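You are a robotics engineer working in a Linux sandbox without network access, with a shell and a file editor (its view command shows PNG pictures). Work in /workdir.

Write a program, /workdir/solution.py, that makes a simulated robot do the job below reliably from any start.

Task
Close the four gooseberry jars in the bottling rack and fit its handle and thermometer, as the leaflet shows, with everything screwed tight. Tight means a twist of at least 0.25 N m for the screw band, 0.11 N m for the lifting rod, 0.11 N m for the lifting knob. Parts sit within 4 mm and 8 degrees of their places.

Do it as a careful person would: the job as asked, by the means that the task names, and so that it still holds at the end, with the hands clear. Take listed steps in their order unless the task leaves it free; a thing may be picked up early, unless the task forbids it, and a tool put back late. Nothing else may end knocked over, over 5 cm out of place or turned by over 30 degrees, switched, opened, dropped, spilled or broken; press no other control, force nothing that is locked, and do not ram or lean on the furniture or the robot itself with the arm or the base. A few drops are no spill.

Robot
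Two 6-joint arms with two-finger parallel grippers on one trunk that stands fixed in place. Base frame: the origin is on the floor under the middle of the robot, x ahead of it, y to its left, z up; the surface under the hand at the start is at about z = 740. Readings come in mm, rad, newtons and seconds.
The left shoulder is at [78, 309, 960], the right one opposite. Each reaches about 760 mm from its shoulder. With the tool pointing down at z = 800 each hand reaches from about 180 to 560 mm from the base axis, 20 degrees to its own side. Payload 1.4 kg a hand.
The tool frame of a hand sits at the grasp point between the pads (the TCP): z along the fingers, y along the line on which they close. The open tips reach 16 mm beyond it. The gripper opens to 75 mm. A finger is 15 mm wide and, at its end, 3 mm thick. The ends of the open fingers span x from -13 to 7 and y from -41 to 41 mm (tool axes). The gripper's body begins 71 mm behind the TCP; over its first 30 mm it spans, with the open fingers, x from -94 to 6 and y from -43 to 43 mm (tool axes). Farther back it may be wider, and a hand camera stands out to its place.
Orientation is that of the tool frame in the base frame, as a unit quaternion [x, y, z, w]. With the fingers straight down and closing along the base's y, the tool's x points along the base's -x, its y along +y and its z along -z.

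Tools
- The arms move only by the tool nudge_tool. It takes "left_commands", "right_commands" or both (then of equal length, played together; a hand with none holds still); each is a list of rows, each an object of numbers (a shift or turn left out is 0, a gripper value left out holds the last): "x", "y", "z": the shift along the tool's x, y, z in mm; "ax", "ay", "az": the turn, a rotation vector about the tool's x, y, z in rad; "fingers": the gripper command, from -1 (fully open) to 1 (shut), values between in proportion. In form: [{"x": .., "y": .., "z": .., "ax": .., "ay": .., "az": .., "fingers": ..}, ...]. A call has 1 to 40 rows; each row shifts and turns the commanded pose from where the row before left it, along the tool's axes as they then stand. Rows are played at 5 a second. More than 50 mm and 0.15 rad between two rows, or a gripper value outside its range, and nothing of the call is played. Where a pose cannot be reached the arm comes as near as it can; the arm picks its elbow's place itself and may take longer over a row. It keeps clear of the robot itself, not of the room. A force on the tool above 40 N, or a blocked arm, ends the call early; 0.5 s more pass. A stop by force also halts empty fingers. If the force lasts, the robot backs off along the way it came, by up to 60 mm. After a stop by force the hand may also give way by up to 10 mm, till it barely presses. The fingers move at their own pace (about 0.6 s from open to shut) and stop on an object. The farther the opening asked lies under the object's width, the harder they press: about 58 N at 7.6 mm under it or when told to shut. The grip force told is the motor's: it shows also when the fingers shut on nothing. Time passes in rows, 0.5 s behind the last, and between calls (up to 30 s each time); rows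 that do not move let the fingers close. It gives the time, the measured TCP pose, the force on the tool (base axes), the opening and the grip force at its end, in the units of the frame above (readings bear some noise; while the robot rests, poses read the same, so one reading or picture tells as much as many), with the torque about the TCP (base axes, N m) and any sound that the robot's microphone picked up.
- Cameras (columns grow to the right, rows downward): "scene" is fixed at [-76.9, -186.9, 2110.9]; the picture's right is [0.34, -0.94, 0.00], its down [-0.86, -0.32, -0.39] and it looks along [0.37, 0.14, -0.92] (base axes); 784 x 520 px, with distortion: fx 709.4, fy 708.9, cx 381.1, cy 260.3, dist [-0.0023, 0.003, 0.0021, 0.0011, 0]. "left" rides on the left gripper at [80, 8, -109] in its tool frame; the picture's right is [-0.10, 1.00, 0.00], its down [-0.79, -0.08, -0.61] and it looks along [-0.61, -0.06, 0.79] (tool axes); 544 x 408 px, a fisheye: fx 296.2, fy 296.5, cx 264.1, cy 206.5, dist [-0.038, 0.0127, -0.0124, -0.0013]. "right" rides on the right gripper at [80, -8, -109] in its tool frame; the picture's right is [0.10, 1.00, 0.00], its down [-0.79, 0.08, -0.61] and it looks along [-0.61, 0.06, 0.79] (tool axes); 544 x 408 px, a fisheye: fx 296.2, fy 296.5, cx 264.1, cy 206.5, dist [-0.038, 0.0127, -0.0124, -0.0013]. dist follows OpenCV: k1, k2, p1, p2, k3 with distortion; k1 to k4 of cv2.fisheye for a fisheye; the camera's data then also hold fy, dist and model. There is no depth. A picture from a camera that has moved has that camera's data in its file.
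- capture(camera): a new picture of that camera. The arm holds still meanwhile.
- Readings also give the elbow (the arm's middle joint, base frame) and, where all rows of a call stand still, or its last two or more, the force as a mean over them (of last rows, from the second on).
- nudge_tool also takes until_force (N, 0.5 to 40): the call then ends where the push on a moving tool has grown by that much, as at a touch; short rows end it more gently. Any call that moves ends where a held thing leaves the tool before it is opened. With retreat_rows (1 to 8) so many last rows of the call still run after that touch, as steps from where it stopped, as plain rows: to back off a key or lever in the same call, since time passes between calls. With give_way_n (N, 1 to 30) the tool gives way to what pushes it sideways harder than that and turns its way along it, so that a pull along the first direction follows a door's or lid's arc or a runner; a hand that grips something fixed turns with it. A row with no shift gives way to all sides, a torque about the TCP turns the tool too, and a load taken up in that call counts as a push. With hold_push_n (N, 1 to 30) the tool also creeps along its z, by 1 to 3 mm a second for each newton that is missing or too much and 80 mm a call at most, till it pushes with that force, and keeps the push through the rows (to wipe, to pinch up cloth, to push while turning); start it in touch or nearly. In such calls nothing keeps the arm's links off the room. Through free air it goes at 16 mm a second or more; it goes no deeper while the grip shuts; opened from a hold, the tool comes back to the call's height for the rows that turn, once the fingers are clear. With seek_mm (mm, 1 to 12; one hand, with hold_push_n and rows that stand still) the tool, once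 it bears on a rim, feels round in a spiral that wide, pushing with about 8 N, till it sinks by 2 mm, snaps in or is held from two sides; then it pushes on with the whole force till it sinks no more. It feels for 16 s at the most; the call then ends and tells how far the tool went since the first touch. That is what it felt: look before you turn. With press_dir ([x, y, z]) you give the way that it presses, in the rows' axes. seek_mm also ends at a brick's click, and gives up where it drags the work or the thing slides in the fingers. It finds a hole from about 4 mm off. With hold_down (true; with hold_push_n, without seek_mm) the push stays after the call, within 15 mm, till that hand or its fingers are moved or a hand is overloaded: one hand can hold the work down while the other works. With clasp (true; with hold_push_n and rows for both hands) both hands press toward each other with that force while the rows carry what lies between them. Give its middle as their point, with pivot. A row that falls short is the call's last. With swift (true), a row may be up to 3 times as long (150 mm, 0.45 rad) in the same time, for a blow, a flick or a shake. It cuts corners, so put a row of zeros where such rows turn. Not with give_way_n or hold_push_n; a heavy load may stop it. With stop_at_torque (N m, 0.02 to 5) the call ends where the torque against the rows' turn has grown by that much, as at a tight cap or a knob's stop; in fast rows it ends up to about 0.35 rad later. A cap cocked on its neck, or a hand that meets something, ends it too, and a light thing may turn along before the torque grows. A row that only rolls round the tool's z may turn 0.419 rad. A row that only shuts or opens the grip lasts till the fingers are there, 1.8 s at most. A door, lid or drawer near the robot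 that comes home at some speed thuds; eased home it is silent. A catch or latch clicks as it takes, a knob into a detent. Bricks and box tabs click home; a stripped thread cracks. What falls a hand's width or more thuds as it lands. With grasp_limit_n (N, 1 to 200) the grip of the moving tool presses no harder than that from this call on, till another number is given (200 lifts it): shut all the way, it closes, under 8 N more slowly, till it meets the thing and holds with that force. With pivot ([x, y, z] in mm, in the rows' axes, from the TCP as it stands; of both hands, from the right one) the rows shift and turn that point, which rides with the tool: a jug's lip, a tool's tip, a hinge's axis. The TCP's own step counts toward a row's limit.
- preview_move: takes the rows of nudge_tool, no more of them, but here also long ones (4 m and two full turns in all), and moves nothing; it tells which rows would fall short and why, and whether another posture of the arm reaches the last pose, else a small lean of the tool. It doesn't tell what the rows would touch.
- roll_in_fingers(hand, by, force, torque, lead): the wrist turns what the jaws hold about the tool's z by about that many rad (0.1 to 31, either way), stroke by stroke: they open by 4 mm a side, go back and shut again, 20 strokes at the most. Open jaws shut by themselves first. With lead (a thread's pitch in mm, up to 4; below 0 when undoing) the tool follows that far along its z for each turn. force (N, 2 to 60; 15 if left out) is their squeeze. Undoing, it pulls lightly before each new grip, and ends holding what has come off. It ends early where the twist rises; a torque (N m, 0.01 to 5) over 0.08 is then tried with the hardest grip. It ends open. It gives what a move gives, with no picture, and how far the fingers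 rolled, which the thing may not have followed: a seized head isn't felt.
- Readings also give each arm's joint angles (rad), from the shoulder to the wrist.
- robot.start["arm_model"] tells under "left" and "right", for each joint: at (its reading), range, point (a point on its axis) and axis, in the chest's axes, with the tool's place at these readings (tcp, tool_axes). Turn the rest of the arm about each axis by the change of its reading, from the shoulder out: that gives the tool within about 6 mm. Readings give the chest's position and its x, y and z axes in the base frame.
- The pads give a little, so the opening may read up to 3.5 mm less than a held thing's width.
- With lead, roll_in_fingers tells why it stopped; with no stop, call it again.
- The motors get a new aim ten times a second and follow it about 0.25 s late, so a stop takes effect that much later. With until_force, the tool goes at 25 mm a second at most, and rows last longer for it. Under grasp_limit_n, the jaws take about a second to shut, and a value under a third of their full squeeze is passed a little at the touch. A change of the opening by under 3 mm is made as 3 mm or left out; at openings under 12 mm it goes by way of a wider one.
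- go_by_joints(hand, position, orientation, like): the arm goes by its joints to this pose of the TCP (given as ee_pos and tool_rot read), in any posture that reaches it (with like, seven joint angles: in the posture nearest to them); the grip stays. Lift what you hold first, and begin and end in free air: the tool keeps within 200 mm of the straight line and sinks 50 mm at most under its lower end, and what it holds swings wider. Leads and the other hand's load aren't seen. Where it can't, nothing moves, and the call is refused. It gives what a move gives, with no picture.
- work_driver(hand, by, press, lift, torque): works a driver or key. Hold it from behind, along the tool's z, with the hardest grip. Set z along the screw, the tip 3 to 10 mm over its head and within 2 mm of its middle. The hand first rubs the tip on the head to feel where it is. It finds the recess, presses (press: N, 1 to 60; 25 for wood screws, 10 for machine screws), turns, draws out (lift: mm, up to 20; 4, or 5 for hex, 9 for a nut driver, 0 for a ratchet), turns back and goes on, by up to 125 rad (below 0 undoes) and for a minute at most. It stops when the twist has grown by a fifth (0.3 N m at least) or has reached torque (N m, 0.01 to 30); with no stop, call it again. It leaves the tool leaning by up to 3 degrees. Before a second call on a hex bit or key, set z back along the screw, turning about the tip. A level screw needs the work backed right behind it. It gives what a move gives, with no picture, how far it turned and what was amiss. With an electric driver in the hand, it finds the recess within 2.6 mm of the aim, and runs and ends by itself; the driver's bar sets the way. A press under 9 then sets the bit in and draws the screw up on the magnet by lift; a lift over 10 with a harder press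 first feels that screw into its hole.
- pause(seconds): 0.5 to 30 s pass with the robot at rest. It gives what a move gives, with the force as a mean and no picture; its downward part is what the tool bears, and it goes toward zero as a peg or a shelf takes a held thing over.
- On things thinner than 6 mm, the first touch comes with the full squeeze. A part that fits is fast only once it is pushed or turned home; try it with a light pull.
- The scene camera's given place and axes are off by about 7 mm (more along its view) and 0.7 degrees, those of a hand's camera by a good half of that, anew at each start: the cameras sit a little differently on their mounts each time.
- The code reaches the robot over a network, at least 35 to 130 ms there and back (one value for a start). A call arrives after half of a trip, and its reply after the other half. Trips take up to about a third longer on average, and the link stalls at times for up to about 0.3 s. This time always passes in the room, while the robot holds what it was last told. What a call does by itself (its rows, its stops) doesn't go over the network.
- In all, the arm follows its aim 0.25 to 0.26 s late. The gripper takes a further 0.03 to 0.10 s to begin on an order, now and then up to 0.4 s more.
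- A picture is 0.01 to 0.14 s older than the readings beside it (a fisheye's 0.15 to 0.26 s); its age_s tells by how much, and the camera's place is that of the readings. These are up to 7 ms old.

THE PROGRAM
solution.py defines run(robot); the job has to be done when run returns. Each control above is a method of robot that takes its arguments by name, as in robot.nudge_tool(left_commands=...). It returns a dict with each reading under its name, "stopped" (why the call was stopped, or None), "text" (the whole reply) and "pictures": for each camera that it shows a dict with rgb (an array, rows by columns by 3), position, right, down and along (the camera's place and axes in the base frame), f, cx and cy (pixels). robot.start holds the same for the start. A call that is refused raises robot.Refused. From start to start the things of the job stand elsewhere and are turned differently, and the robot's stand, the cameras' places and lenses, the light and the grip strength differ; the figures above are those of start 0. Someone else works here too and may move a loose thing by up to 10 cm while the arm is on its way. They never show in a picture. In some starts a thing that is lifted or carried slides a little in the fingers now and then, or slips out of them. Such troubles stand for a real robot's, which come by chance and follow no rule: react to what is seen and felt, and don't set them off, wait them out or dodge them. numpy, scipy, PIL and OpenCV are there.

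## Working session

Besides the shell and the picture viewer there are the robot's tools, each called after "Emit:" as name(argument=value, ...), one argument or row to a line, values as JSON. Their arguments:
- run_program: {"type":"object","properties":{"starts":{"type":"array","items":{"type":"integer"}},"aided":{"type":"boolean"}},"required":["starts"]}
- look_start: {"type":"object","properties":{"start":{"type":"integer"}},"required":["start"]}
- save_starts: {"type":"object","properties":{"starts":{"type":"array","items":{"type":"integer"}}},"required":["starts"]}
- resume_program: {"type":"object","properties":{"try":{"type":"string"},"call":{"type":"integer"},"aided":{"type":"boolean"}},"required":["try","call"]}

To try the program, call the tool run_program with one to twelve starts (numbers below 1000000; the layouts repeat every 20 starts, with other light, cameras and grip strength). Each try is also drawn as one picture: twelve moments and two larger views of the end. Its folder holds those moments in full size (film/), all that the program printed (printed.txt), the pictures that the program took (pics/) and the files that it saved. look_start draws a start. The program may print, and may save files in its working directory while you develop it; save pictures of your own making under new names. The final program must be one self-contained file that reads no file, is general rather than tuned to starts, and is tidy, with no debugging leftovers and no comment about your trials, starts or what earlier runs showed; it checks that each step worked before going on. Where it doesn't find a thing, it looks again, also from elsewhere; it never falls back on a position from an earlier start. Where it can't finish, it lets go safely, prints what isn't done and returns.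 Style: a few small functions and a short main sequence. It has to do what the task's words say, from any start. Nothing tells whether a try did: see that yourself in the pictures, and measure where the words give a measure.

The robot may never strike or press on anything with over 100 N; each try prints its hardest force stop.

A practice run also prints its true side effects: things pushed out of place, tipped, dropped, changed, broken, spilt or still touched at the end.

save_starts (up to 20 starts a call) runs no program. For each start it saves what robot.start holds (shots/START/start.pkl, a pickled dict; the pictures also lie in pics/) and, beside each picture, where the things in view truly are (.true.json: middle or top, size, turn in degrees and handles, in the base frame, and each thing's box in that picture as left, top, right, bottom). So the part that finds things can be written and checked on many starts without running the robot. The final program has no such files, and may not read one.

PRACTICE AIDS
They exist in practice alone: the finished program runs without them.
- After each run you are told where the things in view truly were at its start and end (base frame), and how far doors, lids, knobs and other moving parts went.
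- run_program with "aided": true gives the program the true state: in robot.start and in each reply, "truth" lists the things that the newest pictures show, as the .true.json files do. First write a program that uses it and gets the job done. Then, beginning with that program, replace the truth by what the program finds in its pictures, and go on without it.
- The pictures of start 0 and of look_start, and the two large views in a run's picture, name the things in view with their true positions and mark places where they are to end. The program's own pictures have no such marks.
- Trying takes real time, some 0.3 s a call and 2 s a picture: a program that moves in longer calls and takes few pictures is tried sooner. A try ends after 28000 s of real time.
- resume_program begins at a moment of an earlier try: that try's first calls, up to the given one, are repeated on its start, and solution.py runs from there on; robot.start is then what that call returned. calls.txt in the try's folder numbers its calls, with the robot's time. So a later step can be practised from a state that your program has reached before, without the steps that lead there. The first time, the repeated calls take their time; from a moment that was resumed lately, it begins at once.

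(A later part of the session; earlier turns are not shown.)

```bash
cd /workdir; cat src/a_geo.py src/b_arm.py
```

```text
import copy
import functools
import itertools

import cv2
import numpy as np
from scipy.ndimage import maximum_filter
from scipy.optimize import least_squares
from scipy.spatial.transform import Rotation

TABLE = 740.0
UP = np.array([0.0, 0.0, 1.0])


class Trouble(Exception):
    """A step did not work."""


# ---------------------------------------------------------------- geometry

def unit(v):
    return v / (np.linalg.norm(v, axis=-1, keepdims=True) + 1e-12)


def turn(vector):
    """Rotation matrix of a rotation vector."""
    return cv2.Rodrigues(np.asarray(vector, float))[0]


def turn_of(matrix):
    """Rotation vector of a rotation matrix."""
    return Rotation.from_matrix(matrix[:3, :3]).as_rotvec()


def frame(place=(0, 0, 0), axes=np.eye(3)):
    """One pose or many, from places and axes."""
    pose = np.zeros(np.broadcast_shapes(np.shape(place)[:-1], np.shape(axes)[:-2]) + (4, 4))
    pose[..., :3, :3], pose[..., :3, 3], pose[..., 3, 3] = axes, place, 1
    return pose


def spin(degrees):
    return turn([0, 0, np.radians(degrees)])


def carry(pose, points):
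    return np.asarray(points, float) @ pose[:3, :3].T + pose[:3, 3]


def inverse(pose):
    return frame(-pose[:3, :3].T @ pose[:3, 3], pose[:3, :3].T)


def shifted(pose, by):
    return frame(pose[..., :3, 3] + by, pose[..., :3, :3])


def nudged(pose, step):
    """The pose shifted by step[:3] and turned about itself by step[3:], in base axes."""
    return frame(pose[:3, 3] + step[:3], turn(step[3:]) @ pose[:3, :3])


def gap(a, b):
    """The step that takes pose a to pose b."""
    return np.r_[b[:3, 3] - a[:3, 3], turn_of(b[:3, :3] @ a[:3, :3].T)]


def squared(axes):
    u, _, vt = np.linalg.svd(np.asarray(axes, float))
    return u @ vt


def heading(pose):
    return np.degrees(np.arctan2(pose[1, 0], pose[0, 0]))


def lean(pose):
    return np.degrees(np.arccos(np.clip(pose[2, 2], -1, 1)))


def wrapped(degrees, period=360):
    return (degrees + period / 2) % period - period / 2


def pointing(yaw, pitch=0.0):
    """Tool axes: fingers down, tipped forward by pitch, the whole turned by yaw (degrees)."""
    return spin(yaw) @ turn([0, -np.radians(pitch), 0]) @ np.diag([-1.0, 1.0, -1.0])


def compass(count, offset=0.0):
    """Level unit vectors all round."""
    angles = np.radians(offset) + np.arange(count) * 2 * np.pi / count
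    return np.c_[np.cos(angles), np.sin(angles), np.zeros(count)]


# ---------------------------------------------------------------- arms

JOINTS = [0, 1, 3, 4, 5, 6]
PLAY = np.radians([0.14, 0.02, 0.02, 0.02, 0.05, 0.02])
DRAG = np.array([1.5, 4, 2, 1.5, 1.5, 1.5]) * 1e-3
STILL = np.array([1.2, 1.5, 2.5, 4, 4, 4]) * 1e-3
ROW_KEYS = ("x", "y", "z", "ax", "ay", "az")
OPEN = 75.0

# A chain's errors: joint offsets, the camera's seat, the joints' give under weight, a shift of the whole.
ERROR_MEAN = np.r_[np.radians([0, -1.35, 0, 0, 0, 0]), np.zeros(6), np.radians([0.08, 0.09, 0.52, 0.62]), np.zeros(3)]
ERROR_SPREAD = np.r_[np.radians([0.6, 0.6, 0.6, 3, 2, 2.7]), [0.3] * 3, np.radians([0.22] * 3),
                     np.radians([0.02, 0.03, 0.06, 0.08]), [6.0] * 3]
TIPS = np.array([3.0, 0, 10])


def turns(axis, angles):
    """Rotation matrices about one axis."""
    cross = np.cross(np.eye(3), axis)
    angles = np.asarray(angles)[..., None, None]
    return np.eye(3) + np.sin(angles) * cross + (1 - np.cos(angles)) * (cross @ cross)


def angle_about(axis, a, b):
    return np.arctan2(np.cross(a, b) @ axis, (a * b).sum(-1) - (a @ axis) * (b @ axis))


def apply(matrices, vectors):
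    return (matrices @ vectors[..., None])[..., 0]


class Chain:
    """An arm's kinematics, as read and as they truly are."""

    def __init__(self, start, side):
        model, chest = start["arm_model"][side], np.array(start["chest position"])
        self.rest = np.array(model["at"])[JOINTS]
        self.low, self.high = np.array(model["range"])[JOINTS].T
        self.points = np.array(model["point"])[JOINTS] + chest
        self.axes = unit(np.array(model["axis"])[JOINTS])
        self.tool = frame(model["tcp"] + chest, squared(np.transpose(model["tool_axes"])))
        self.seat = self.mount = inverse(self.tool) @ camera_pose(start["pictures"][side])
        self.wrist = self.points[4] + self.axes[4] * ((self.points[5] - self.points[4]) @ self.axes[4])
        self.errors = ERROR_MEAN.copy()

    def links(self, angles):
        """Tool poses, and each joint's place and axis, for one or many postures."""
        axes, origin = np.eye(3), np.zeros(3)
        places, lines = [], []
        for j, (point, axis) in enumerate(zip(self.points, self.axes)):
            place = origin + axes @ point
            axes = axes @ turns(axis, angles[..., j] - self.rest[j])
            origin = place - axes @ point
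            places.append(origin + axes @ point)
            lines.append(axes @ axis)
        return frame(origin, axes) @ self.tool, np.stack(places, -2), np.stack(lines, -2)

    def solve(self, poses):
        """Joint angles for one or many tool poses, and how far they keep from their ends (below 0: out of reach)."""
        moved = poses @ inverse(self.tool)
        base, shoulder, elbow, hinge = self.points[:4]
        first, side, fifth, sixth = self.axes[[0, 1, 4, 5]]
        wrist = apply(moved[..., :3, :3], self.wrist) + moved[..., :3, 3]
        swing = angle_about(first, self.wrist - base, wrist - base)
        back = turns(first, -swing)
        wrist, axes = apply(back, wrist - base) + base, back @ moved[..., :3, :3]
        sway = np.arcsin(np.clip((axes @ sixth) @ side, -1, 1)) - np.arcsin(sixth @ side)
        sway = sway * np.sign(np.cross(fifth, sixth) @ side)
        pitch = angle_about(side, turns(fifth, sway) @ sixth, axes @ sixth)
        roll = angle_about(sixth, fifth, (turns(fifth, -sway) @ turns(side, -pitch) @ axes) @ fifth)
        span = wrist - turns(side, pitch) @ (self.wrist - hinge) - shoulder
        upper, fore = elbow - shoulder, hinge - elbow
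        cosine = ((span * span).sum(-1) - upper @ upper - fore @ fore) / (2 * np.sqrt((upper @ upper) * (fore @ fore)))
        bend = np.arccos(np.clip(cosine, -1, 1)) - angle_about(side, upper, fore)
        lift = angle_about(side, upper + turns(side, bend) @ fore, span)
        angles = self.rest + np.stack([swing, lift, bend, pitch - lift - bend, sway, roll], -1)
        angles = wrapped(angles - (self.low + self.high) / 2, 2 * np.pi) + (self.low + self.high) / 2
        room = np.minimum(angles - self.low, self.high - angles).min(-1)
        return angles, np.minimum(room, 5 * (0.985 - cosine))

    def twist(self, angles, errors):
        """How far the joints truly stand from their readings."""
        tool, places, lines = self.links(angles)
        centres = np.concatenate([(places[..., 1:3, :] + places[..., 2:4, :]) / 2, places[..., 4:, :],
                                  (tool @ [-40, 0, -110, 1])[..., None, :3]], -2)
        weights = np.array([15, 14, 4.5, 4, 8]) * 1e-3
        twist = np.zeros(angles.shape) + errors[:6]
        for j in range(1, 5):
            lever = weights[j - 1:] @ (centres[..., j - 1:, :] - places[..., j:j + 1, :])
            twist[..., j] += errors[11 + j] * (np.cross(UP, lever) * lines[..., j, :]).sum(-1)
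        return twist

    def shift(self, errors):
        """The readings are about right where the hand works, whatever the joints' offsets."""
        return errors[16:] + self.tool[:3, 3] - self.links(self.rest + self.twist(self.rest, errors))[0][:3, 3]

    def true_tool(self, angles, errors=None):
        errors = self.errors if errors is None else errors
        return shifted(self.links(angles + self.twist(angles, errors))[0], self.shift(errors))

    def true_mount(self, errors=None):
        return nudged(frame(TIPS), (self.errors if errors is None else errors)[6:12]) @ shifted(self.seat, -TIPS)

    def readings_for(self, poses):
        """The joint readings at which the tool truly has these poses, and the room left to the joints' ends."""
        angles = self.solve(shifted(poses, -self.shift(self.errors)))[0]
        angles = angles - self.twist(angles, self.errors)
        reached = np.abs(self.true_tool(angles) - poses)[..., :3, 3].max(-1) < 1
        return angles, np.where(reached, self.solve(self.links(angles)[0])[1], -1)


def line(start, end, step=30.0, swing=6.0):
    """Poses along a straight move, at most step mm and swing degrees apart."""
    whole = gap(start, end)
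    count = int(max(np.linalg.norm(whole[:3]) / step, np.degrees(np.linalg.norm(whole[3:])) / swing)) + 1
    return np.array([nudged(start, whole * (i + 1) / count) for i in range(count)])


def grip_command(width):
    return float(np.clip(1 - 2 * width / OPEN, -1, 1))


class Arm:
    """One arm, moved and read in true poses. Its aim leads the joints by their sag and their drag."""

    def __init__(self, robot, side):
        self.robot, self.side, self.chain = robot, side, Chain(robot.start, side)
        self.angles, self.slack, self.sag, self.way = self.chain.rest, np.zeros(6), np.zeros(6), np.zeros(6)
        self.note(robot.start)
        self.aim = self.read

    def note(self, reply):
        self.reply = reply
        self.width, self.force, self.torque, self.squeeze = (
            np.array(reply[f"{self.side}_{k}"]) for k in ("gripper_width", "contact_force", "ft_torque", "grasp_force"))
        self.note_pose(frame(reply[self.side + "_ee_pos"], Rotation.from_quat(reply[self.side + "_tool_rot"]).as_matrix()))

    def note_pose(self, read):
        self.read = read
        self.pass_by(self.chain.solve(read)[0])

    def pass_by(self, angles):
        """Follow the play in the gears as the motors go to new angles."""
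        self.slack = np.clip(self.slack - (angles - self.angles), -PLAY, PLAY)
        self.angles = angles

    @property
    def pose(self):
        return self.chain.true_tool(self.angles + self.slack)

    def send(self, rows, **options):
        """Play rows; where the robot has moved the aim itself, take the aim anew from the readings."""
        self.note(self.robot.nudge_tool(**{self.side + "_commands": rows}, **options))
        halted = bool(self.reply["stopped"]) or "out of reach" in self.reply["text"]
        if halted or {"hold_push_n", "give_way_n"} & set(options):
            self.aim = self.read
        return not halted

    def rows_to(self, goals):
        rows = []
        for goal in goals:
            for pose in line(self.aim, goal, 49, 8.4):
                step = inverse(self.aim) @ pose
                rows.append(dict(zip(ROW_KEYS, np.r_[step[:3, 3], turn_of(step)].tolist())))
                self.aim = pose
        return rows

    def follow_angles(self, postures, width=None, rest=0, **options):
        """Go through postures, a row each; False if the robot stopped short."""
        aims = []
        for last, posture in zip([self.angles + self.slack, *postures], postures):
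            self.way = np.where(np.abs(posture - last) > STILL, np.sign(posture - last), self.way)
            aims.append(posture + self.sag + self.way * (DRAG + PLAY))
        rows = self.rows_to(self.chain.links(np.array(aims))[0]) + [{"x": 0.0} for _ in range(rest)]
        if width is not None:
            rows[0]["fingers"] = grip_command(width)
        for angles in postures[:-1] if np.abs(postures[-1] - self.angles).max() > 0.1 else ():
            self.pass_by(angles)
        return all(self.send(rows[i:i + 40], **options) for i in range(0, len(rows), 40))

    def postures(self, poses):
        angles, room = self.chain.readings_for(np.asarray(poses))
        if room.min() < -0.02:
            raise Trouble(f"the {self.side} hand cannot reach {np.round(poses[-1][:3, 3])}")
        return angles

    def follow(self, poses, **options):
        return self.follow_angles(self.postures(poses), **options)

    def glide(self, pose, step=30.0, **options):
        """Move in a straight line."""
        return self.follow(line(self.pose, pose, step), **options)

    def swing_path(self, start, end):
        """Postures from one to another, easing in and out."""
        poses = self.chain.links(np.linspace(start, end, 5))[0]
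        steps = np.array([gap(a, b) for a, b in zip(poses, poses[1:])])
        count = int(max(np.linalg.norm(steps[:, :3], axis=1).sum() / 36, np.linalg.norm(steps[:, 3:], axis=1).sum() / 0.115)) + 2
        pace = np.minimum(np.minimum(np.arange(count) + 0.6, count - 0.4 - np.arange(count)), 1.5)
        return start + np.cumsum(pace)[:, None] / pace.sum() * (end - start)

    def swing(self, pose, **options):
        """Move by the joints."""
        return self.follow_angles(self.swing_path(self.angles, self.postures([pose])[0]), **options)

    def trim(self):
        """In free air: learn the sag from how far the joints trail their aim."""
        trail = self.chain.solve(self.aim)[0] - self.angles - self.slack - self.way * (DRAG + PLAY)
        self.sag = np.clip(0.25 * self.sag + 0.75 * trail, -0.03, 0.03)

    def settle(self, pose, within=0.7, tries=5):
        """Correct the aim till the hand rests at a pose in free air; small errors of the wrist are left to the big joints."""
        for _ in range(tries):
            miss = gap(self.pose, pose)
            if np.linalg.norm(miss[:3]) < within and np.linalg.norm(miss[3:]) < 0.015:
                break
            self.trim()
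            now = self.angles + self.slack
            tool, places, lines = self.chain.links(now)
            sweep = np.cross(lines, tool[:3, 3] - places).T
            move = self.postures([pose])[0] - now
            spared = np.where(np.abs(move[3:]) < 0.006, move[3:], 0)
            self.follow_angles([now + move + np.r_[np.linalg.solve(sweep[:, :3], sweep[:, 3:] @ spared), -spared]], rest=1)

    def grip(self, width, **options):
        """Set the fingers and wait for them."""
        self.send([{"fingers": grip_command(width)}, {"x": 0.0}], **options)

    def look(self):
        picture = self.robot.capture(camera=self.side)["pictures"][self.side]
        self.note_pose(camera_pose(picture) @ inverse(self.chain.mount))
        view = View(picture, self.chain, self.angles + self.slack)
        hide_hand(view, self.width)
        return view
```

```bash
cd /workdir; cat src/c_view.py src/c_hand.py
```

```text
# ---------------------------------------------------------------- pictures

BRIGHT = np.array([1, 1, 1.0]) / 3
WARM = np.array([1, 0, -1.0]) / 2


def camera_pose(picture):
    return frame(picture["position"], squared(np.transpose([picture[k] for k in ("right", "down", "along")])))


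class View:
    """A hand camera's picture with its lens, its pose and the pixels that the hand leaves free."""

    def __init__(self, picture, chain, angles):
        self.chain, self.angles, self.dist = chain, angles, picture["dist"]
        self.focal = np.array([picture["f"], picture["fy"]])
        self.centre = np.array([picture["cx"], picture["cy"]])
        self.rgb = cv2.GaussianBlur(np.float32(picture["rgb"]), (0, 0), 0.6)
        rows, columns = np.indices(self.rgb.shape[:2])
        self.free = np.uint8(np.hypot(columns - self.centre[0], rows - self.centre[1]) < 0.98 * self.focal[0])
        self.place()

    def place(self):
        """Take the pose from the arm's errors as they are known now."""
        self.tool = self.chain.true_tool(self.angles)
        self.pose = self.tool @ self.chain.true_mount()

    @property
    def eye(self):
        return self.pose[:3, 3]

    def grain(self):
        return grain(self.rgb, 1) * self.free[..., None]

    def bend(self, angle):
        """The fisheye's factor on an angle."""
        return np.polyval([*self.dist[::-1], 1], angle * angle)

    def pixels(self, points):
        local = (np.asarray(points, float) - self.eye) @ self.pose[:3, :3]
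        off = np.hypot(local[..., 0], local[..., 1]) + 1e-9
        angle = np.minimum(np.arctan2(off, local[..., 2]), 1.3)
        return local[..., :2] * (angle * self.bend(angle) / off)[..., None] * self.focal + self.centre

    def rays(self, pixels):
        flat = (np.asarray(pixels, float) - self.centre) / self.focal
        angle = seen = np.linalg.norm(flat, axis=-1, keepdims=True)
        for _ in range(8):
            angle = np.minimum(seen / self.bend(angle), 1.3)
        return np.concatenate([unit(flat) * np.sin(angle), np.cos(angle)], -1) @ self.pose[:3, :3].T

    def ground(self, pixels, height):
        rays = self.rays(pixels)
        return self.eye + rays * (height - self.eye[2]) / rays[..., 2:]

    def shows(self, pixels):
        return sample(self.free, pixels, cv2.INTER_NEAREST) > 0

    def colours(self, pixels):
        return sample(self.rgb, pixels)


def sample(image, pixels, method=cv2.INTER_LINEAR):
    pixels = np.float32(pixels)
    flat = pixels.reshape(-1, 2)
    grid = np.resize(flat, (len(flat) // 1024 + 1, 1024, 2))
    values = cv2.remap(image, grid, None, method).reshape(-1, *image.shape[2:])
    return values[:len(flat)].reshape(pixels.shape[:-1] + image.shape[2:])


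class Edges:
    """Points on a thing's visible edges, in its own frame.

    Each has the edge's direction, a direction that leads across it, and the change of colour that way
    (zeros where any change will do)."""

    def __init__(self, points, along, across, change):
        self.points = np.reshape(points, (-1, 3)).astype(float)
        self.along, self.across, self.change = (np.broadcast_to(a, self.points.shape) for a in (along, across, change))

    def fields(self):
        return self.points, self.along, self.across, self.change

    def __getitem__(self, chosen):
        return Edges(*(a[chosen] for a in self.fields()))

    def __add__(self, other):
        return Edges(*(np.vstack(pair) for pair in zip(self.fields(), other.fields())))

    def drawn(self, view, pose):
        """Pixels and unit normals in a view."""
        pixels, along, across = view.pixels(carry(pose, [self.points, self.points + 0.3 * self.along,
                                                         self.points + 0.3 * self.across]))
        normals = unit((along - pixels)[:, ::-1] * [1, -1])
        return pixels, normals * np.where(((across - pixels) * normals).sum(1) < 0, -1, 1)[:, None]


def segment(start, end, across, change, count):
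    shares = (np.arange(count)[:, None] + 0.5) / count
    return Edges(start + shares * (end - start), unit(end - start), across, change)


def step_sizes(steps, change):
    """How much of the expected change there is in some steps of colour."""
    return np.where(change.any(-1), np.einsum("...i,...i", steps, change), np.sqrt(np.einsum("...i,...i", steps, steps) / 3))


def steps_across(view, pixels, normals, change, reach):
    """For each edge point, the size of the colour step at half-pixel offsets along its normal."""
    offsets = np.arange(-reach - 1, reach + 1.01, 0.5)
    line = pixels[:, None] + offsets[:, None] * normals[:, None]
    sideways = (normals[:, ::-1] * [1, -1])[:, None]
    profile = sum(view.colours(line + k * sideways) for k in (-1, 0, 1)) / 3
    sizes = step_sizes(profile[:, 2:] - profile[:, :-2], change[:, None])
    return offsets[1:-1], sizes * view.shows(line[:, 1:-1])


def find_edges(view, pose, edges, reach):
    """The edges that the view can show, where it has them, their normals and their strength."""
    pixels, normals = edges.drawn(view, pose)
    shown = view.shows(pixels)
    edges, pixels, normals = edges[shown], pixels[shown], normals[shown]
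    offsets, sizes = steps_across(view, pixels, normals, edges.change, reach)
    left, middle, right = sizes[:, :-2], sizes[:, 1:-1], sizes[:, 2:]
    peaks = middle * ((middle >= left) & (middle >= right))
    best = np.argmax(np.sqrt(np.maximum(peaks, 0)) * np.exp(-0.5 * (offsets[1:-1] / reach) ** 2), 1)
    a, b, c, strength = (v[np.arange(len(best)), best] for v in (left, middle, right, peaks))
    offset = offsets[best + 1] + 0.5 * np.clip(0.5 * (a - c) / np.minimum(a - 2 * b + c, -1e-6), -1, 1)
    return edges, pixels + offset[:, None] * normals, normals, np.clip((strength - 1.5) / 4, 0, 1)


class Fit:
    """A pose fitted to edges, with the share of them that it meets and its information matrix."""

    def __init__(self, pose, share, count, information):
        self.pose, self.share, self.count, self.information = pose, share, count, information


def fit_pose(views, pose, outline, spread, reaches=(6, 4, 3, 2, 2), pivot=(0, 0, 0)):
    """Move a pose till the outline lies on the views' edges; spread is its prior about the pivot (mm and degrees, base axes)."""
    prior = pose = pose @ frame(pivot)
    stiffness = 1 / (np.r_[spread[:3], np.radians(spread[3:])] + 1e-6) ** 2
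    probes = np.diag([0.1, 0.1, 0.1, 0.002, 0.002, 0.002])
    back = inverse(frame(pivot))
    for reach in reaches:
        found = [(v, *find_edges(v, pose @ back, outline(carry(inverse(pose @ back), v.eye)), reach)) for v in views]
        trust = np.concatenate([f[4] for f in found])

        def misses(at):
            return np.concatenate([((v.pixels(carry(at @ back, e.points)) - px) * n).sum(1) for v, e, px, n, _ in found])

        miss = misses(pose)
        slope = np.array([(misses(nudged(pose, p)) - miss) / p.sum() for p in probes])
        for _ in range(3):
            weights = trust / (1 + (miss / (0.25 * reach + 0.1)) ** 2) ** 2
            information = (slope * weights) @ slope.T
            step = np.linalg.solve(information + np.diag(stiffness), stiffness * gap(pose, prior) - slope @ (weights * miss))
            pose = nudged(pose, step)
            miss = misses(pose)
    met = trust * (np.abs(miss) < 0.8)
    return Fit(pose @ back, met.sum() / max(len(met), 1), met.sum(), information)


# ---------------------------------------------------------------- the hand's shape

# Slices of a finger: z, the x of its slanted edge, its thickness. Its straight edge is at x = 6.
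FINGER = np.array([[15.5, -4.2, 2.6], [8, -11.5, 4], [0, -19, 5.4], [-11, -29, 7.4], [-20, -37.5, 11.3], [-30, -47, 15.5],
                   [-40, -60, 19.7], [-52, -92, 23], [-66, -94, 24]])


def finger_slices(width, side):
    """Corners of each slice of one finger, in the tool's frame."""
    return np.array([[[x, side * (width / 2 + y), z] for x in (6, back) for y in (0, thick)] for z, back, thick in FINGER])


def block(xs, ys, zs):
    return np.array(list(itertools.product(xs, ys, zs)), float)


def hand_shape(width):
    """Points over the fingers, the gripper's body, the camera and the wrist, in the tool's frame."""
    fingers = np.concatenate([finger_slices(width, side) for side in (-1, 1)])
    between = [fingers[:, :2] + share * (fingers[:, 2:] - fingers[:, :2]) for share in (0, 0.33, 0.67, 1)]
    return np.vstack([np.reshape(between, (-1, 3)), block(range(-94, 7, 20), range(-50, 51, 20), [-64]),
                      block([62, 80, 100], [-26, -9, 9, 26], [-92, -125]), block([25, 45], [-10, 10], [-112]),
                      block([-85, -44, -3], [-40, 0, 40], [-120, -160, -200, -240])])


def hand_points(poses, width):
    return hand_shape(width) @ np.swapaxes(poses[..., :3, :3], -1, -2) + poses[..., None, :3, 3]


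def hide(view, points, margin):
    """Take the hull of some points out of the view's free pixels."""
    hull = cv2.convexHull(np.int32(np.round(view.pixels(points))))
    cv2.fillConvexPoly(view.free, hull, 0)
    cv2.polylines(view.free, [hull], True, 0, 2 * margin)


def hide_hand(view, width):
    for side in (-1, 1):
        slices = carry(view.tool, finger_slices(width, side))
        for index in range(len(slices) - 1):
            hide(view, slices[index:index + 2].reshape(-1, 3), 3 + index // 2)
    for y in range(-50, 50, 20):
        hide(view, carry(view.tool, block([-94, 6], [y, y + 20], [-63, -80, -100, -130])), 6)


def finger_outline(eye):
    """The open fingers' silhouette."""
    corners = np.array([[6, 16, -31.6], [6, 7.4, -11], [6, 2.6, 15.5], [6, 0, 15.5], [-4.2, 0, 15.6], [-46, 0, -30]])
    sides = [(0, 1, 0, 10), (0, 1, 0, 14), (0, 0, 1, 3), (0, -1, 0, 4), (0, -1, 0, 24)]
    edges = [segment(*(corners[i:i + 2] + [0, OPEN / 2, 0]) * mirror, np.multiply(side[:3], mirror), BRIGHT, side[3])
             for mirror in ([1, 1, 1], [1, -1, 1]) for i, side in enumerate(sides)]
    return sum(edges[1:], edges[0])


def seat_camera(chain, views):
    """Work out how the camera sits on the hand from where the fingers show in all its views."""
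    view = copy.copy(views[0])
    view.rgb, view.pose, view.free = np.median([v.rgb for v in views], 0), chain.mount, np.ones_like(view.free)
    shifts = table_grid(2, 0, (0, 0), (24, 24))[..., :2].reshape(-1, 2)
    shift = shifts[edge_score(view, np.eye(4), finger_outline(None), shifts, 2).argmax()]
    start = frame(view.ground(view.pixels(TIPS) + shift, TIPS[2]) - TIPS)
    fit = fit_pose([view], start, finger_outline, [4, 4, 4, 0.3, 0.3, 0.3], (8, 6, 4, 3, 2, 2), pivot=view.eye)
    if fit.share < 0.6:
        raise Trouble("a camera does not see its fingers")
    chain.seat = inverse(fit.pose) @ chain.mount
    return fit
```

```bash
cd /workdir; cat src/d_rack.py src/e_parts.py
```

```text
# ---------------------------------------------------------------- the rack

POCKETS = 47.25 * np.array([[1, -1, 0], [1, 1, 0], [-1, -1, 0], [-1, 1, 0]])
SLEEVE = np.array([75.4, 0, 0])
RIM = 27.9


def circle(centre, radius, change, count=32):
    out = compass(count)
    return Edges(centre + radius * out, np.cross(UP, out), out, change)


def hexagon(centre, apothem, change, count=6):
    out = np.repeat(compass(6, 30), count, 0)
    along = np.cross(UP, out)
    spots = np.tile(np.linspace(-0.42, 0.42, count), 6)[:, None] * apothem
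    return Edges(centre + apothem * out + spots * along, along, out, change)


def facing(edges, eye):
    return (unit(eye - edges.points) * edges.across).sum(1)


def rack_outline(eye, filled=()):
    """The pockets' rims and the plate's sides, less what the pockets, the sleeve and jars in them hide."""
    out = np.repeat(compass(4), 20, 0)
    along = np.cross(UP, out)
    plate = Edges(out * [89.75, 87.75, 0] + np.tile(np.linspace(-62, 62, 20), 4)[:, None] * along + 6.3 * UP, along, out, WARM)
    edges = plate[facing(plate, eye) < 0]
    for index, pocket in enumerate(POCKETS):
        outer, inner = hexagon(pocket + RIM * UP, 30.15, -BRIGHT), hexagon(pocket + RIM * UP, 26.95, BRIGHT)
        edges += outer[facing(outer, eye) > 0.15]
        if index not in filled:
            edges += inner[facing(inner, eye) < -0.15]
    sight = unit(eye - edges.points)
    heights = np.arange(9, 100, 3.0)
    passing = edges.points[:, None] + sight[:, None] * ((heights - edges.points[:, 2:]) / sight[:, 2:])[..., None]
    blocked = (np.linalg.norm((passing - SLEEVE)[..., :2], axis=2) < 12) & (heights < 52)
    for index, pocket in enumerate(POCKETS):
        inside = ((passing - pocket) @ compass(6, 30).T).max(2)
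        blocked |= (inside < 32) & (heights < RIM) | (inside < 28) & (index in filled)
    return edges[~(blocked & (heights > edges.points[:, 2:] + 1.5)).any(1)]


def blueness(rgb):
    return (rgb[..., 2] - rgb[..., 0]) / (rgb[..., 2] + rgb[..., 0] + 20)


def table_grid(step, height, near=(450, 0), half=(300, 650)):
    x, y = np.meshgrid(*(np.arange(c - h, c + h + 1e-6, step) for c, h in zip(near[:2], half)), indexing="ij")
    return np.stack([x, y, np.full(x.shape, float(height))], -1)


def disc_mean(image, radius):
    kernel = np.float32(np.hypot(*np.ogrid[-int(radius):int(radius) + 1, -int(radius):int(radius) + 1]) <= radius)
    return cv2.filter2D(np.float32(image), -1, kernel / kernel.sum())


def rack_guess(view):
    """The place on the table that is bluest against its surroundings, and how plainly."""
    grid = table_grid(4, TABLE + 14, (460, 0), (220, 400))
    pixels = view.pixels(grid)
    blue = blueness(view.colours(pixels))
    blue = np.minimum(np.where(view.shows(pixels), blue, np.median(blue[view.shows(pixels)])), 0.2)
    inner = disc_mean(blue, 22)
    score = inner - (disc_mean(blue, 34) * 34 ** 2 - disc_mean(blue, 27) * 27 ** 2) / (34 ** 2 - 27 ** 2)
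    score += disc_mean(blue > 0.1, 22) / 4
    return score.max(), frame([*grid.reshape(-1, 3)[score.argmax(), :2], TABLE])


def edge_score(view, pose, edges, shifts, reach):
    """How well the edges are met when their picture is shifted by each of some pixel offsets."""
    pixels, normals = edges.drawn(view, pose)
    moved = pixels + shifts[:, None]
    steps = step_sizes(view.colours(moved + reach * normals) - view.colours(moved - reach * normals), edges.change)
    return (np.tanh(steps / 15) * view.shows(moved)).mean(1)


def spot_rack(view, guess, doubt, yaws=(0,), scales=(1,)):
    """The rack's pose as one view has it; the guess may be off by doubt pixels."""
    loose = [30, 30, 30, 6, 6, 6]
    shifts = table_grid(2, 0, (0, 0), (doubt, doubt))[..., :2].reshape(-1, 2)
    trials = []
    for yaw in yaws:
        for scale in scales:
            pose = frame(view.eye + scale * (guess[:3, 3] - view.eye), spin(yaw) @ guess[:3, :3])
            scores = edge_score(view, pose, rack_outline(carry(inverse(pose), view.eye)), shifts, 1.5)
            ray = view.rays(view.pixels(pose[:3, 3]) + shifts[scores.argmax()])
            swing = turn(np.cross(unit(pose[:3, 3] - view.eye), ray))
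            trials.append((scores.max(), frame(view.eye + swing @ (pose[:3, 3] - view.eye), swing @ pose[:3, :3])))
    trials.sort(key=lambda trial: -trial[0])
    fits = [fit_pose([view], pose, rack_outline, loose, (6, 5, 4, 3, 2, 2)) for _, pose in trials[:3]]
    return max(fits, key=lambda fit: fit.count)


# ---------------------------------------------------------------- calibration

class Sighting:
    """The rack's pose in a hand camera's frame, with the joint angles at the time."""

    def __init__(self, view, fit):
        self.angles, self.local = view.angles, inverse(view.pose) @ fit.pose
        noise = np.linalg.inv(fit.information * 4 + 1e-6 * np.eye(6)) + np.diag(np.r_[[0.3] * 3, np.radians([0.07] * 3)] ** 2)
        self.whiten = np.linalg.cholesky(np.linalg.inv(noise)).T


def calibrate(sightings, rack):
    """Set the chains' errors so that all sightings (a list for each chain) show one level rack; returns its pose."""
    def unpack(x):
        return frame([x[0], x[1], TABLE], spin(x[2])), ERROR_MEAN + ERROR_SPREAD * x[3:].reshape(len(sightings), -1)

    def misses(x):
        rack, errors = unpack(x)
        result = [x[3:]]
        for (chain, seen), error in zip(sightings.items(), errors):
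            racks = chain.true_tool(np.array([s.angles for s in seen]), error) @ chain.true_mount(error) @ [s.local for s in seen]
            steps = np.c_[racks[:, :3, 3] - rack[:3, 3], Rotation.from_matrix(racks[:, :3, :3] @ rack[:3, :3].T).as_rotvec()]
            steps = apply(np.array([s.whiten for s in seen]), steps)
            result.append((steps / (1 + (steps ** 2).sum(1, keepdims=True) / 15) ** 0.3).ravel())
        return np.concatenate(result)

    guess = np.r_[rack[:2, 3], heading(rack), np.ravel([(chain.errors - ERROR_MEAN) / ERROR_SPREAD for chain in sightings])]
    rack, errors = unpack(least_squares(misses, guess, ftol=1e-4, max_nfev=20).x)
    for chain, error in zip(sightings, errors):
        chain.errors = error
    return rack


def aimed(arm, target, axes, distance, above=-16.0):
    """The tool pose with these axes whose camera sees a point at that distance, so many degrees off its middle."""
    mount = arm.chain.true_mount()
    sight = mount[:3, :3] @ [0, np.sin(np.radians(above)), np.cos(np.radians(above))]
    return frame(target - apply(axes, mount[:3, 3] + distance * sight), axes)


def bearing(arm, place):
    return np.degrees(np.arctan2(*(place[:2] - arm.chain.points[0, :2])[::-1]))


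def rack_stations(arm, rack, floor):
    """Reachable poses over the floor height that see the rack from many sides, the most unlike ones first."""
    poses = []
    for tip, roll, sway, distance in itertools.product(range(-30, 41, 10), range(-100, 101, 20), (-20, 0, 20), range(220, 421, 40)):
        axes = spin(bearing(arm, rack[:3, 3])) @ turn(np.radians([sway, -tip, 0])) @ pointing(roll)
        poses.append(aimed(arm, rack[:3, 3] + 15 * UP, axes, distance, -20))
    poses = np.array(poses)
    angles, room = arm.chain.readings_for(poses)
    sight = rack[:3, 3] - (poses @ arm.chain.mount)[:, :3, 3]
    good = (room > 0.15) & (hand_points(poses, OPEN)[..., 2].min(1) > floor) & (unit(sight)[:, 2] < -0.7) & (poses[:, 0, 3] < 560)
    poses, angles, cost = poses[good], angles[good], np.linalg.norm(sight[good], axis=1) / 150
    chosen = [np.argmin(cost + np.abs(angles[:, 5]) + np.abs(angles[:, 4] - np.pi / 2))]
    while len(chosen) < min(12, len(poses)):
        apart = np.linalg.norm((angles[:, None] - angles[chosen]) * [2, 1.5, 1.5, 1.5, 1.5, 0.7], axis=2).min(1)
        chosen.append(np.argmax(apart - 0.5 * cost))
    return poses[chosen]


def sight_rack(view, guess, *search):
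    """A list with the view's sighting of the rack, if it has a good one."""
    fit = spot_rack(view, guess, *search)
    return [Sighting(view, fit)] if fit.share > 0.6 and fit.count > 60 else []


def first_sighting(views):
    """Find the rack in the views that show most of it."""
    for (_, guess), view in sorted(((rack_guess(view), view) for view in views), key=lambda pair: -pair[0][0]):
        for seen in sight_rack(view, guess, 30, range(-40, 41, 5), (0.96, 1.04)):
            return seen, view.pose @ seen.local
    raise Trouble("the rack is not to be seen")


def learn_arm(arm, views, sightings):
    """Work out the arm's errors from its views and from looks at the rack in many postures; returns the rack's pose."""
    seat_camera(arm.chain, views)
    for view in views:
        view.place()
    first, rack = first_sighting(views)
    seen = sightings[arm.chain] = [first]
    rack = calibrate(sightings, rack)
    for pose in rack_stations(arm, rack, TABLE + 185):
        if len(seen) < 9 and arm.chain.readings_for(pose)[1] > 0.03 and arm.swing(pose, rest=2):
            views.append(arm.look())
            seen += sight_rack(views[-1], rack, 16 if len(seen) > 2 else 36, (0,) if len(seen) > 2 else (-4, 0, 4))
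            rack = calibrate(sightings, rack)
    if len(seen) < 5:
        raise Trouble(f"the {arm.side} camera does not find the rack")
    for view in views:
        view.place()
        if not any(view.angles is s.angles for s in seen) and view.shows(view.pixels(carry(rack, POCKETS))).all():
            seen += sight_rack(view, rack, 8)
    return calibrate(sightings, rack)


# ---------------------------------------------------------------- the parts' shapes

ANY = np.zeros(3)
RED = np.array([1, -1, 0.0]) / 1.4


class Kind:
    """A part as a stack of cylinders (radius, bottom, top), with its tint against wood and other marked edges."""

    def __init__(self, name, stack, **traits):
        self.name, self.stack = name, np.array(stack, float)
        self.tint, self.marks = ANY, None
        vars(self).update(traits, bulk=np.array(traits.get("bulk", stack), float))
        self.hull = np.vstack([radius * compass(12) + z * UP for radius, *ends in self.bulk for z in ends])
        self.size = len(self.outline(np.array([100, 0, 200])).points)

    def crosses(self, points, rays):
        """Whether rays from points run into the stack."""
        radius, bottom, top = self.stack.T[:, :, None]
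        square, half = (rays[:, :2] ** 2).sum(1) + 1e-9, (points * rays)[:, :2].sum(1)
        root = half ** 2 - square * ((points[:, :2] ** 2).sum(1) - (radius - 0.1) ** 2)
        side = (-half + np.sqrt(np.maximum(root, 0)) * [[[-1]], [[1]]]) / square
        ends = (np.array([bottom + 0.1, top - 0.1]) - points[:, 2]) / (rays[:, 2] + 1e-9)
        return (np.minimum(side[1], ends.max(0)) > np.maximum(np.maximum(side[0], ends.min(0)), 0) + 1e-6).any(0)

    def outline(self, eye):
        """The edges that show from an eye (in the part's frame)."""
        rows = []
        for radius, bottom, top in self.stack:
            out = compass(int(radius * 1.6) + 8)
            rows += [np.hstack([radius * out + z * UP, np.cross(UP, out), out + up * UP]) for z, up in ((bottom, -1), (top, 1))]
            graze = np.arccos(min(radius / (np.hypot(*eye[:2]) + 1e-9), 1))
            for angle in np.arctan2(eye[1], eye[0]) + np.array([-graze, graze]):
                out = np.array([np.cos(angle), np.sin(angle), 0])
                rows += [np.r_[radius * out + z * UP, UP, out] for z in np.arange(bottom + 2, top - 1, 4 / np.sin(graze + 0.01))]
        points, along, across = np.split(np.vstack(rows), 3, 1)
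        sight = unit(eye - points)
        edges = Edges(points, along, across, -self.tint * ~self.crosses(points, -sight)[:, None])[~self.crosses(points, sight)]
        return edges + self.marks(eye) if self.marks else edges


def opening(radius, height, change, side=1):
    """Marks for a hole in a part's top (side 1) or bottom (side -1)."""
    edges = circle(height * UP, radius, change, int(radius * 1.6) + 8)
    return lambda eye: edges[:None if side * (eye[2] - height) > 15 else 0]


def flats(eye):
    """Marks for the jar's six sides."""
    edges = hexagon(0 * UP, 26, ANY) + hexagon(48 * UP, 26, ANY)
    edges = edges[facing(edges, eye) > 0]
    out = np.repeat(compass(6), 8, 0)
    corners = Edges(30 * out + np.tile(np.linspace(4, 44, 8), 6)[:, None] * UP, UP, np.cross(UP, out), ANY)
    return edges + corners[(unit(eye * [1, 1, 0]) * out).sum(1) > -0.45]


def neck(eye):
    """Marks for the jar's neck."""
    aside = unit(np.cross(UP, eye))
    sides = [segment(21.7 * out + 55 * UP, 21.7 * out + 68 * UP, out, ANY, 4) for out in (aside, -aside)]
    return sum(sides, circle(68.5 * UP, 21.7, ANY, 44))


JAR = Kind("jar", [(22, 3, 47.5), (12.4, 47.5, 60.5)], tint=-RED, marks=neck, bulk=[(28, 0, 48), (21.7, 48, 73)],
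           count=4, middle=30, leans=(0, 17, 84))
RING = Kind("ring", [(21.9, 0, 3.5)], tint=RED, marks=opening(16.7, 3.5, RED), count=4, middle=2, leans=(0,))
LID = Kind("lid", [(21.0, 7, 11), (11.8, 11, 22)], tint=-RED, bulk=[(12.5, 0, 7), (21.5, 7, 11), (12, 11, 22)],
           count=4, middle=12, leans=(0, 25))
BAND = Kind("band", [(25.5, 0, 19.5)], marks=opening(14.7, 20.5, BRIGHT), count=4, middle=15, leans=(0, 15))
THERMOMETER = Kind("thermometer", [(6.5, 0, 123), (8.5, 123, 143)], count=1, middle=133, leans=(0,))
ROD = Kind("rod", [(8, 0, 14), (6, 14, 87), (10, 87, 109), (3.8, 109, 121)], count=1, middle=112, leans=(0,))
KNOB = Kind("knob", [(10.5, 0, 16), (18.2, 16, 26)], marks=opening(4.2, 0, BRIGHT, -1),
            bulk=[(10.5, 0, 15), (18.4, 15, 26), (9, 26, 32)], count=1, middle=18, leans=(0, 180, 75))
HOLDER = Kind("holder", [(17, 0, 31)], middle=15)
KINDS = (RING, LID, JAR, BAND, THERMOMETER, ROD, KNOB)
```

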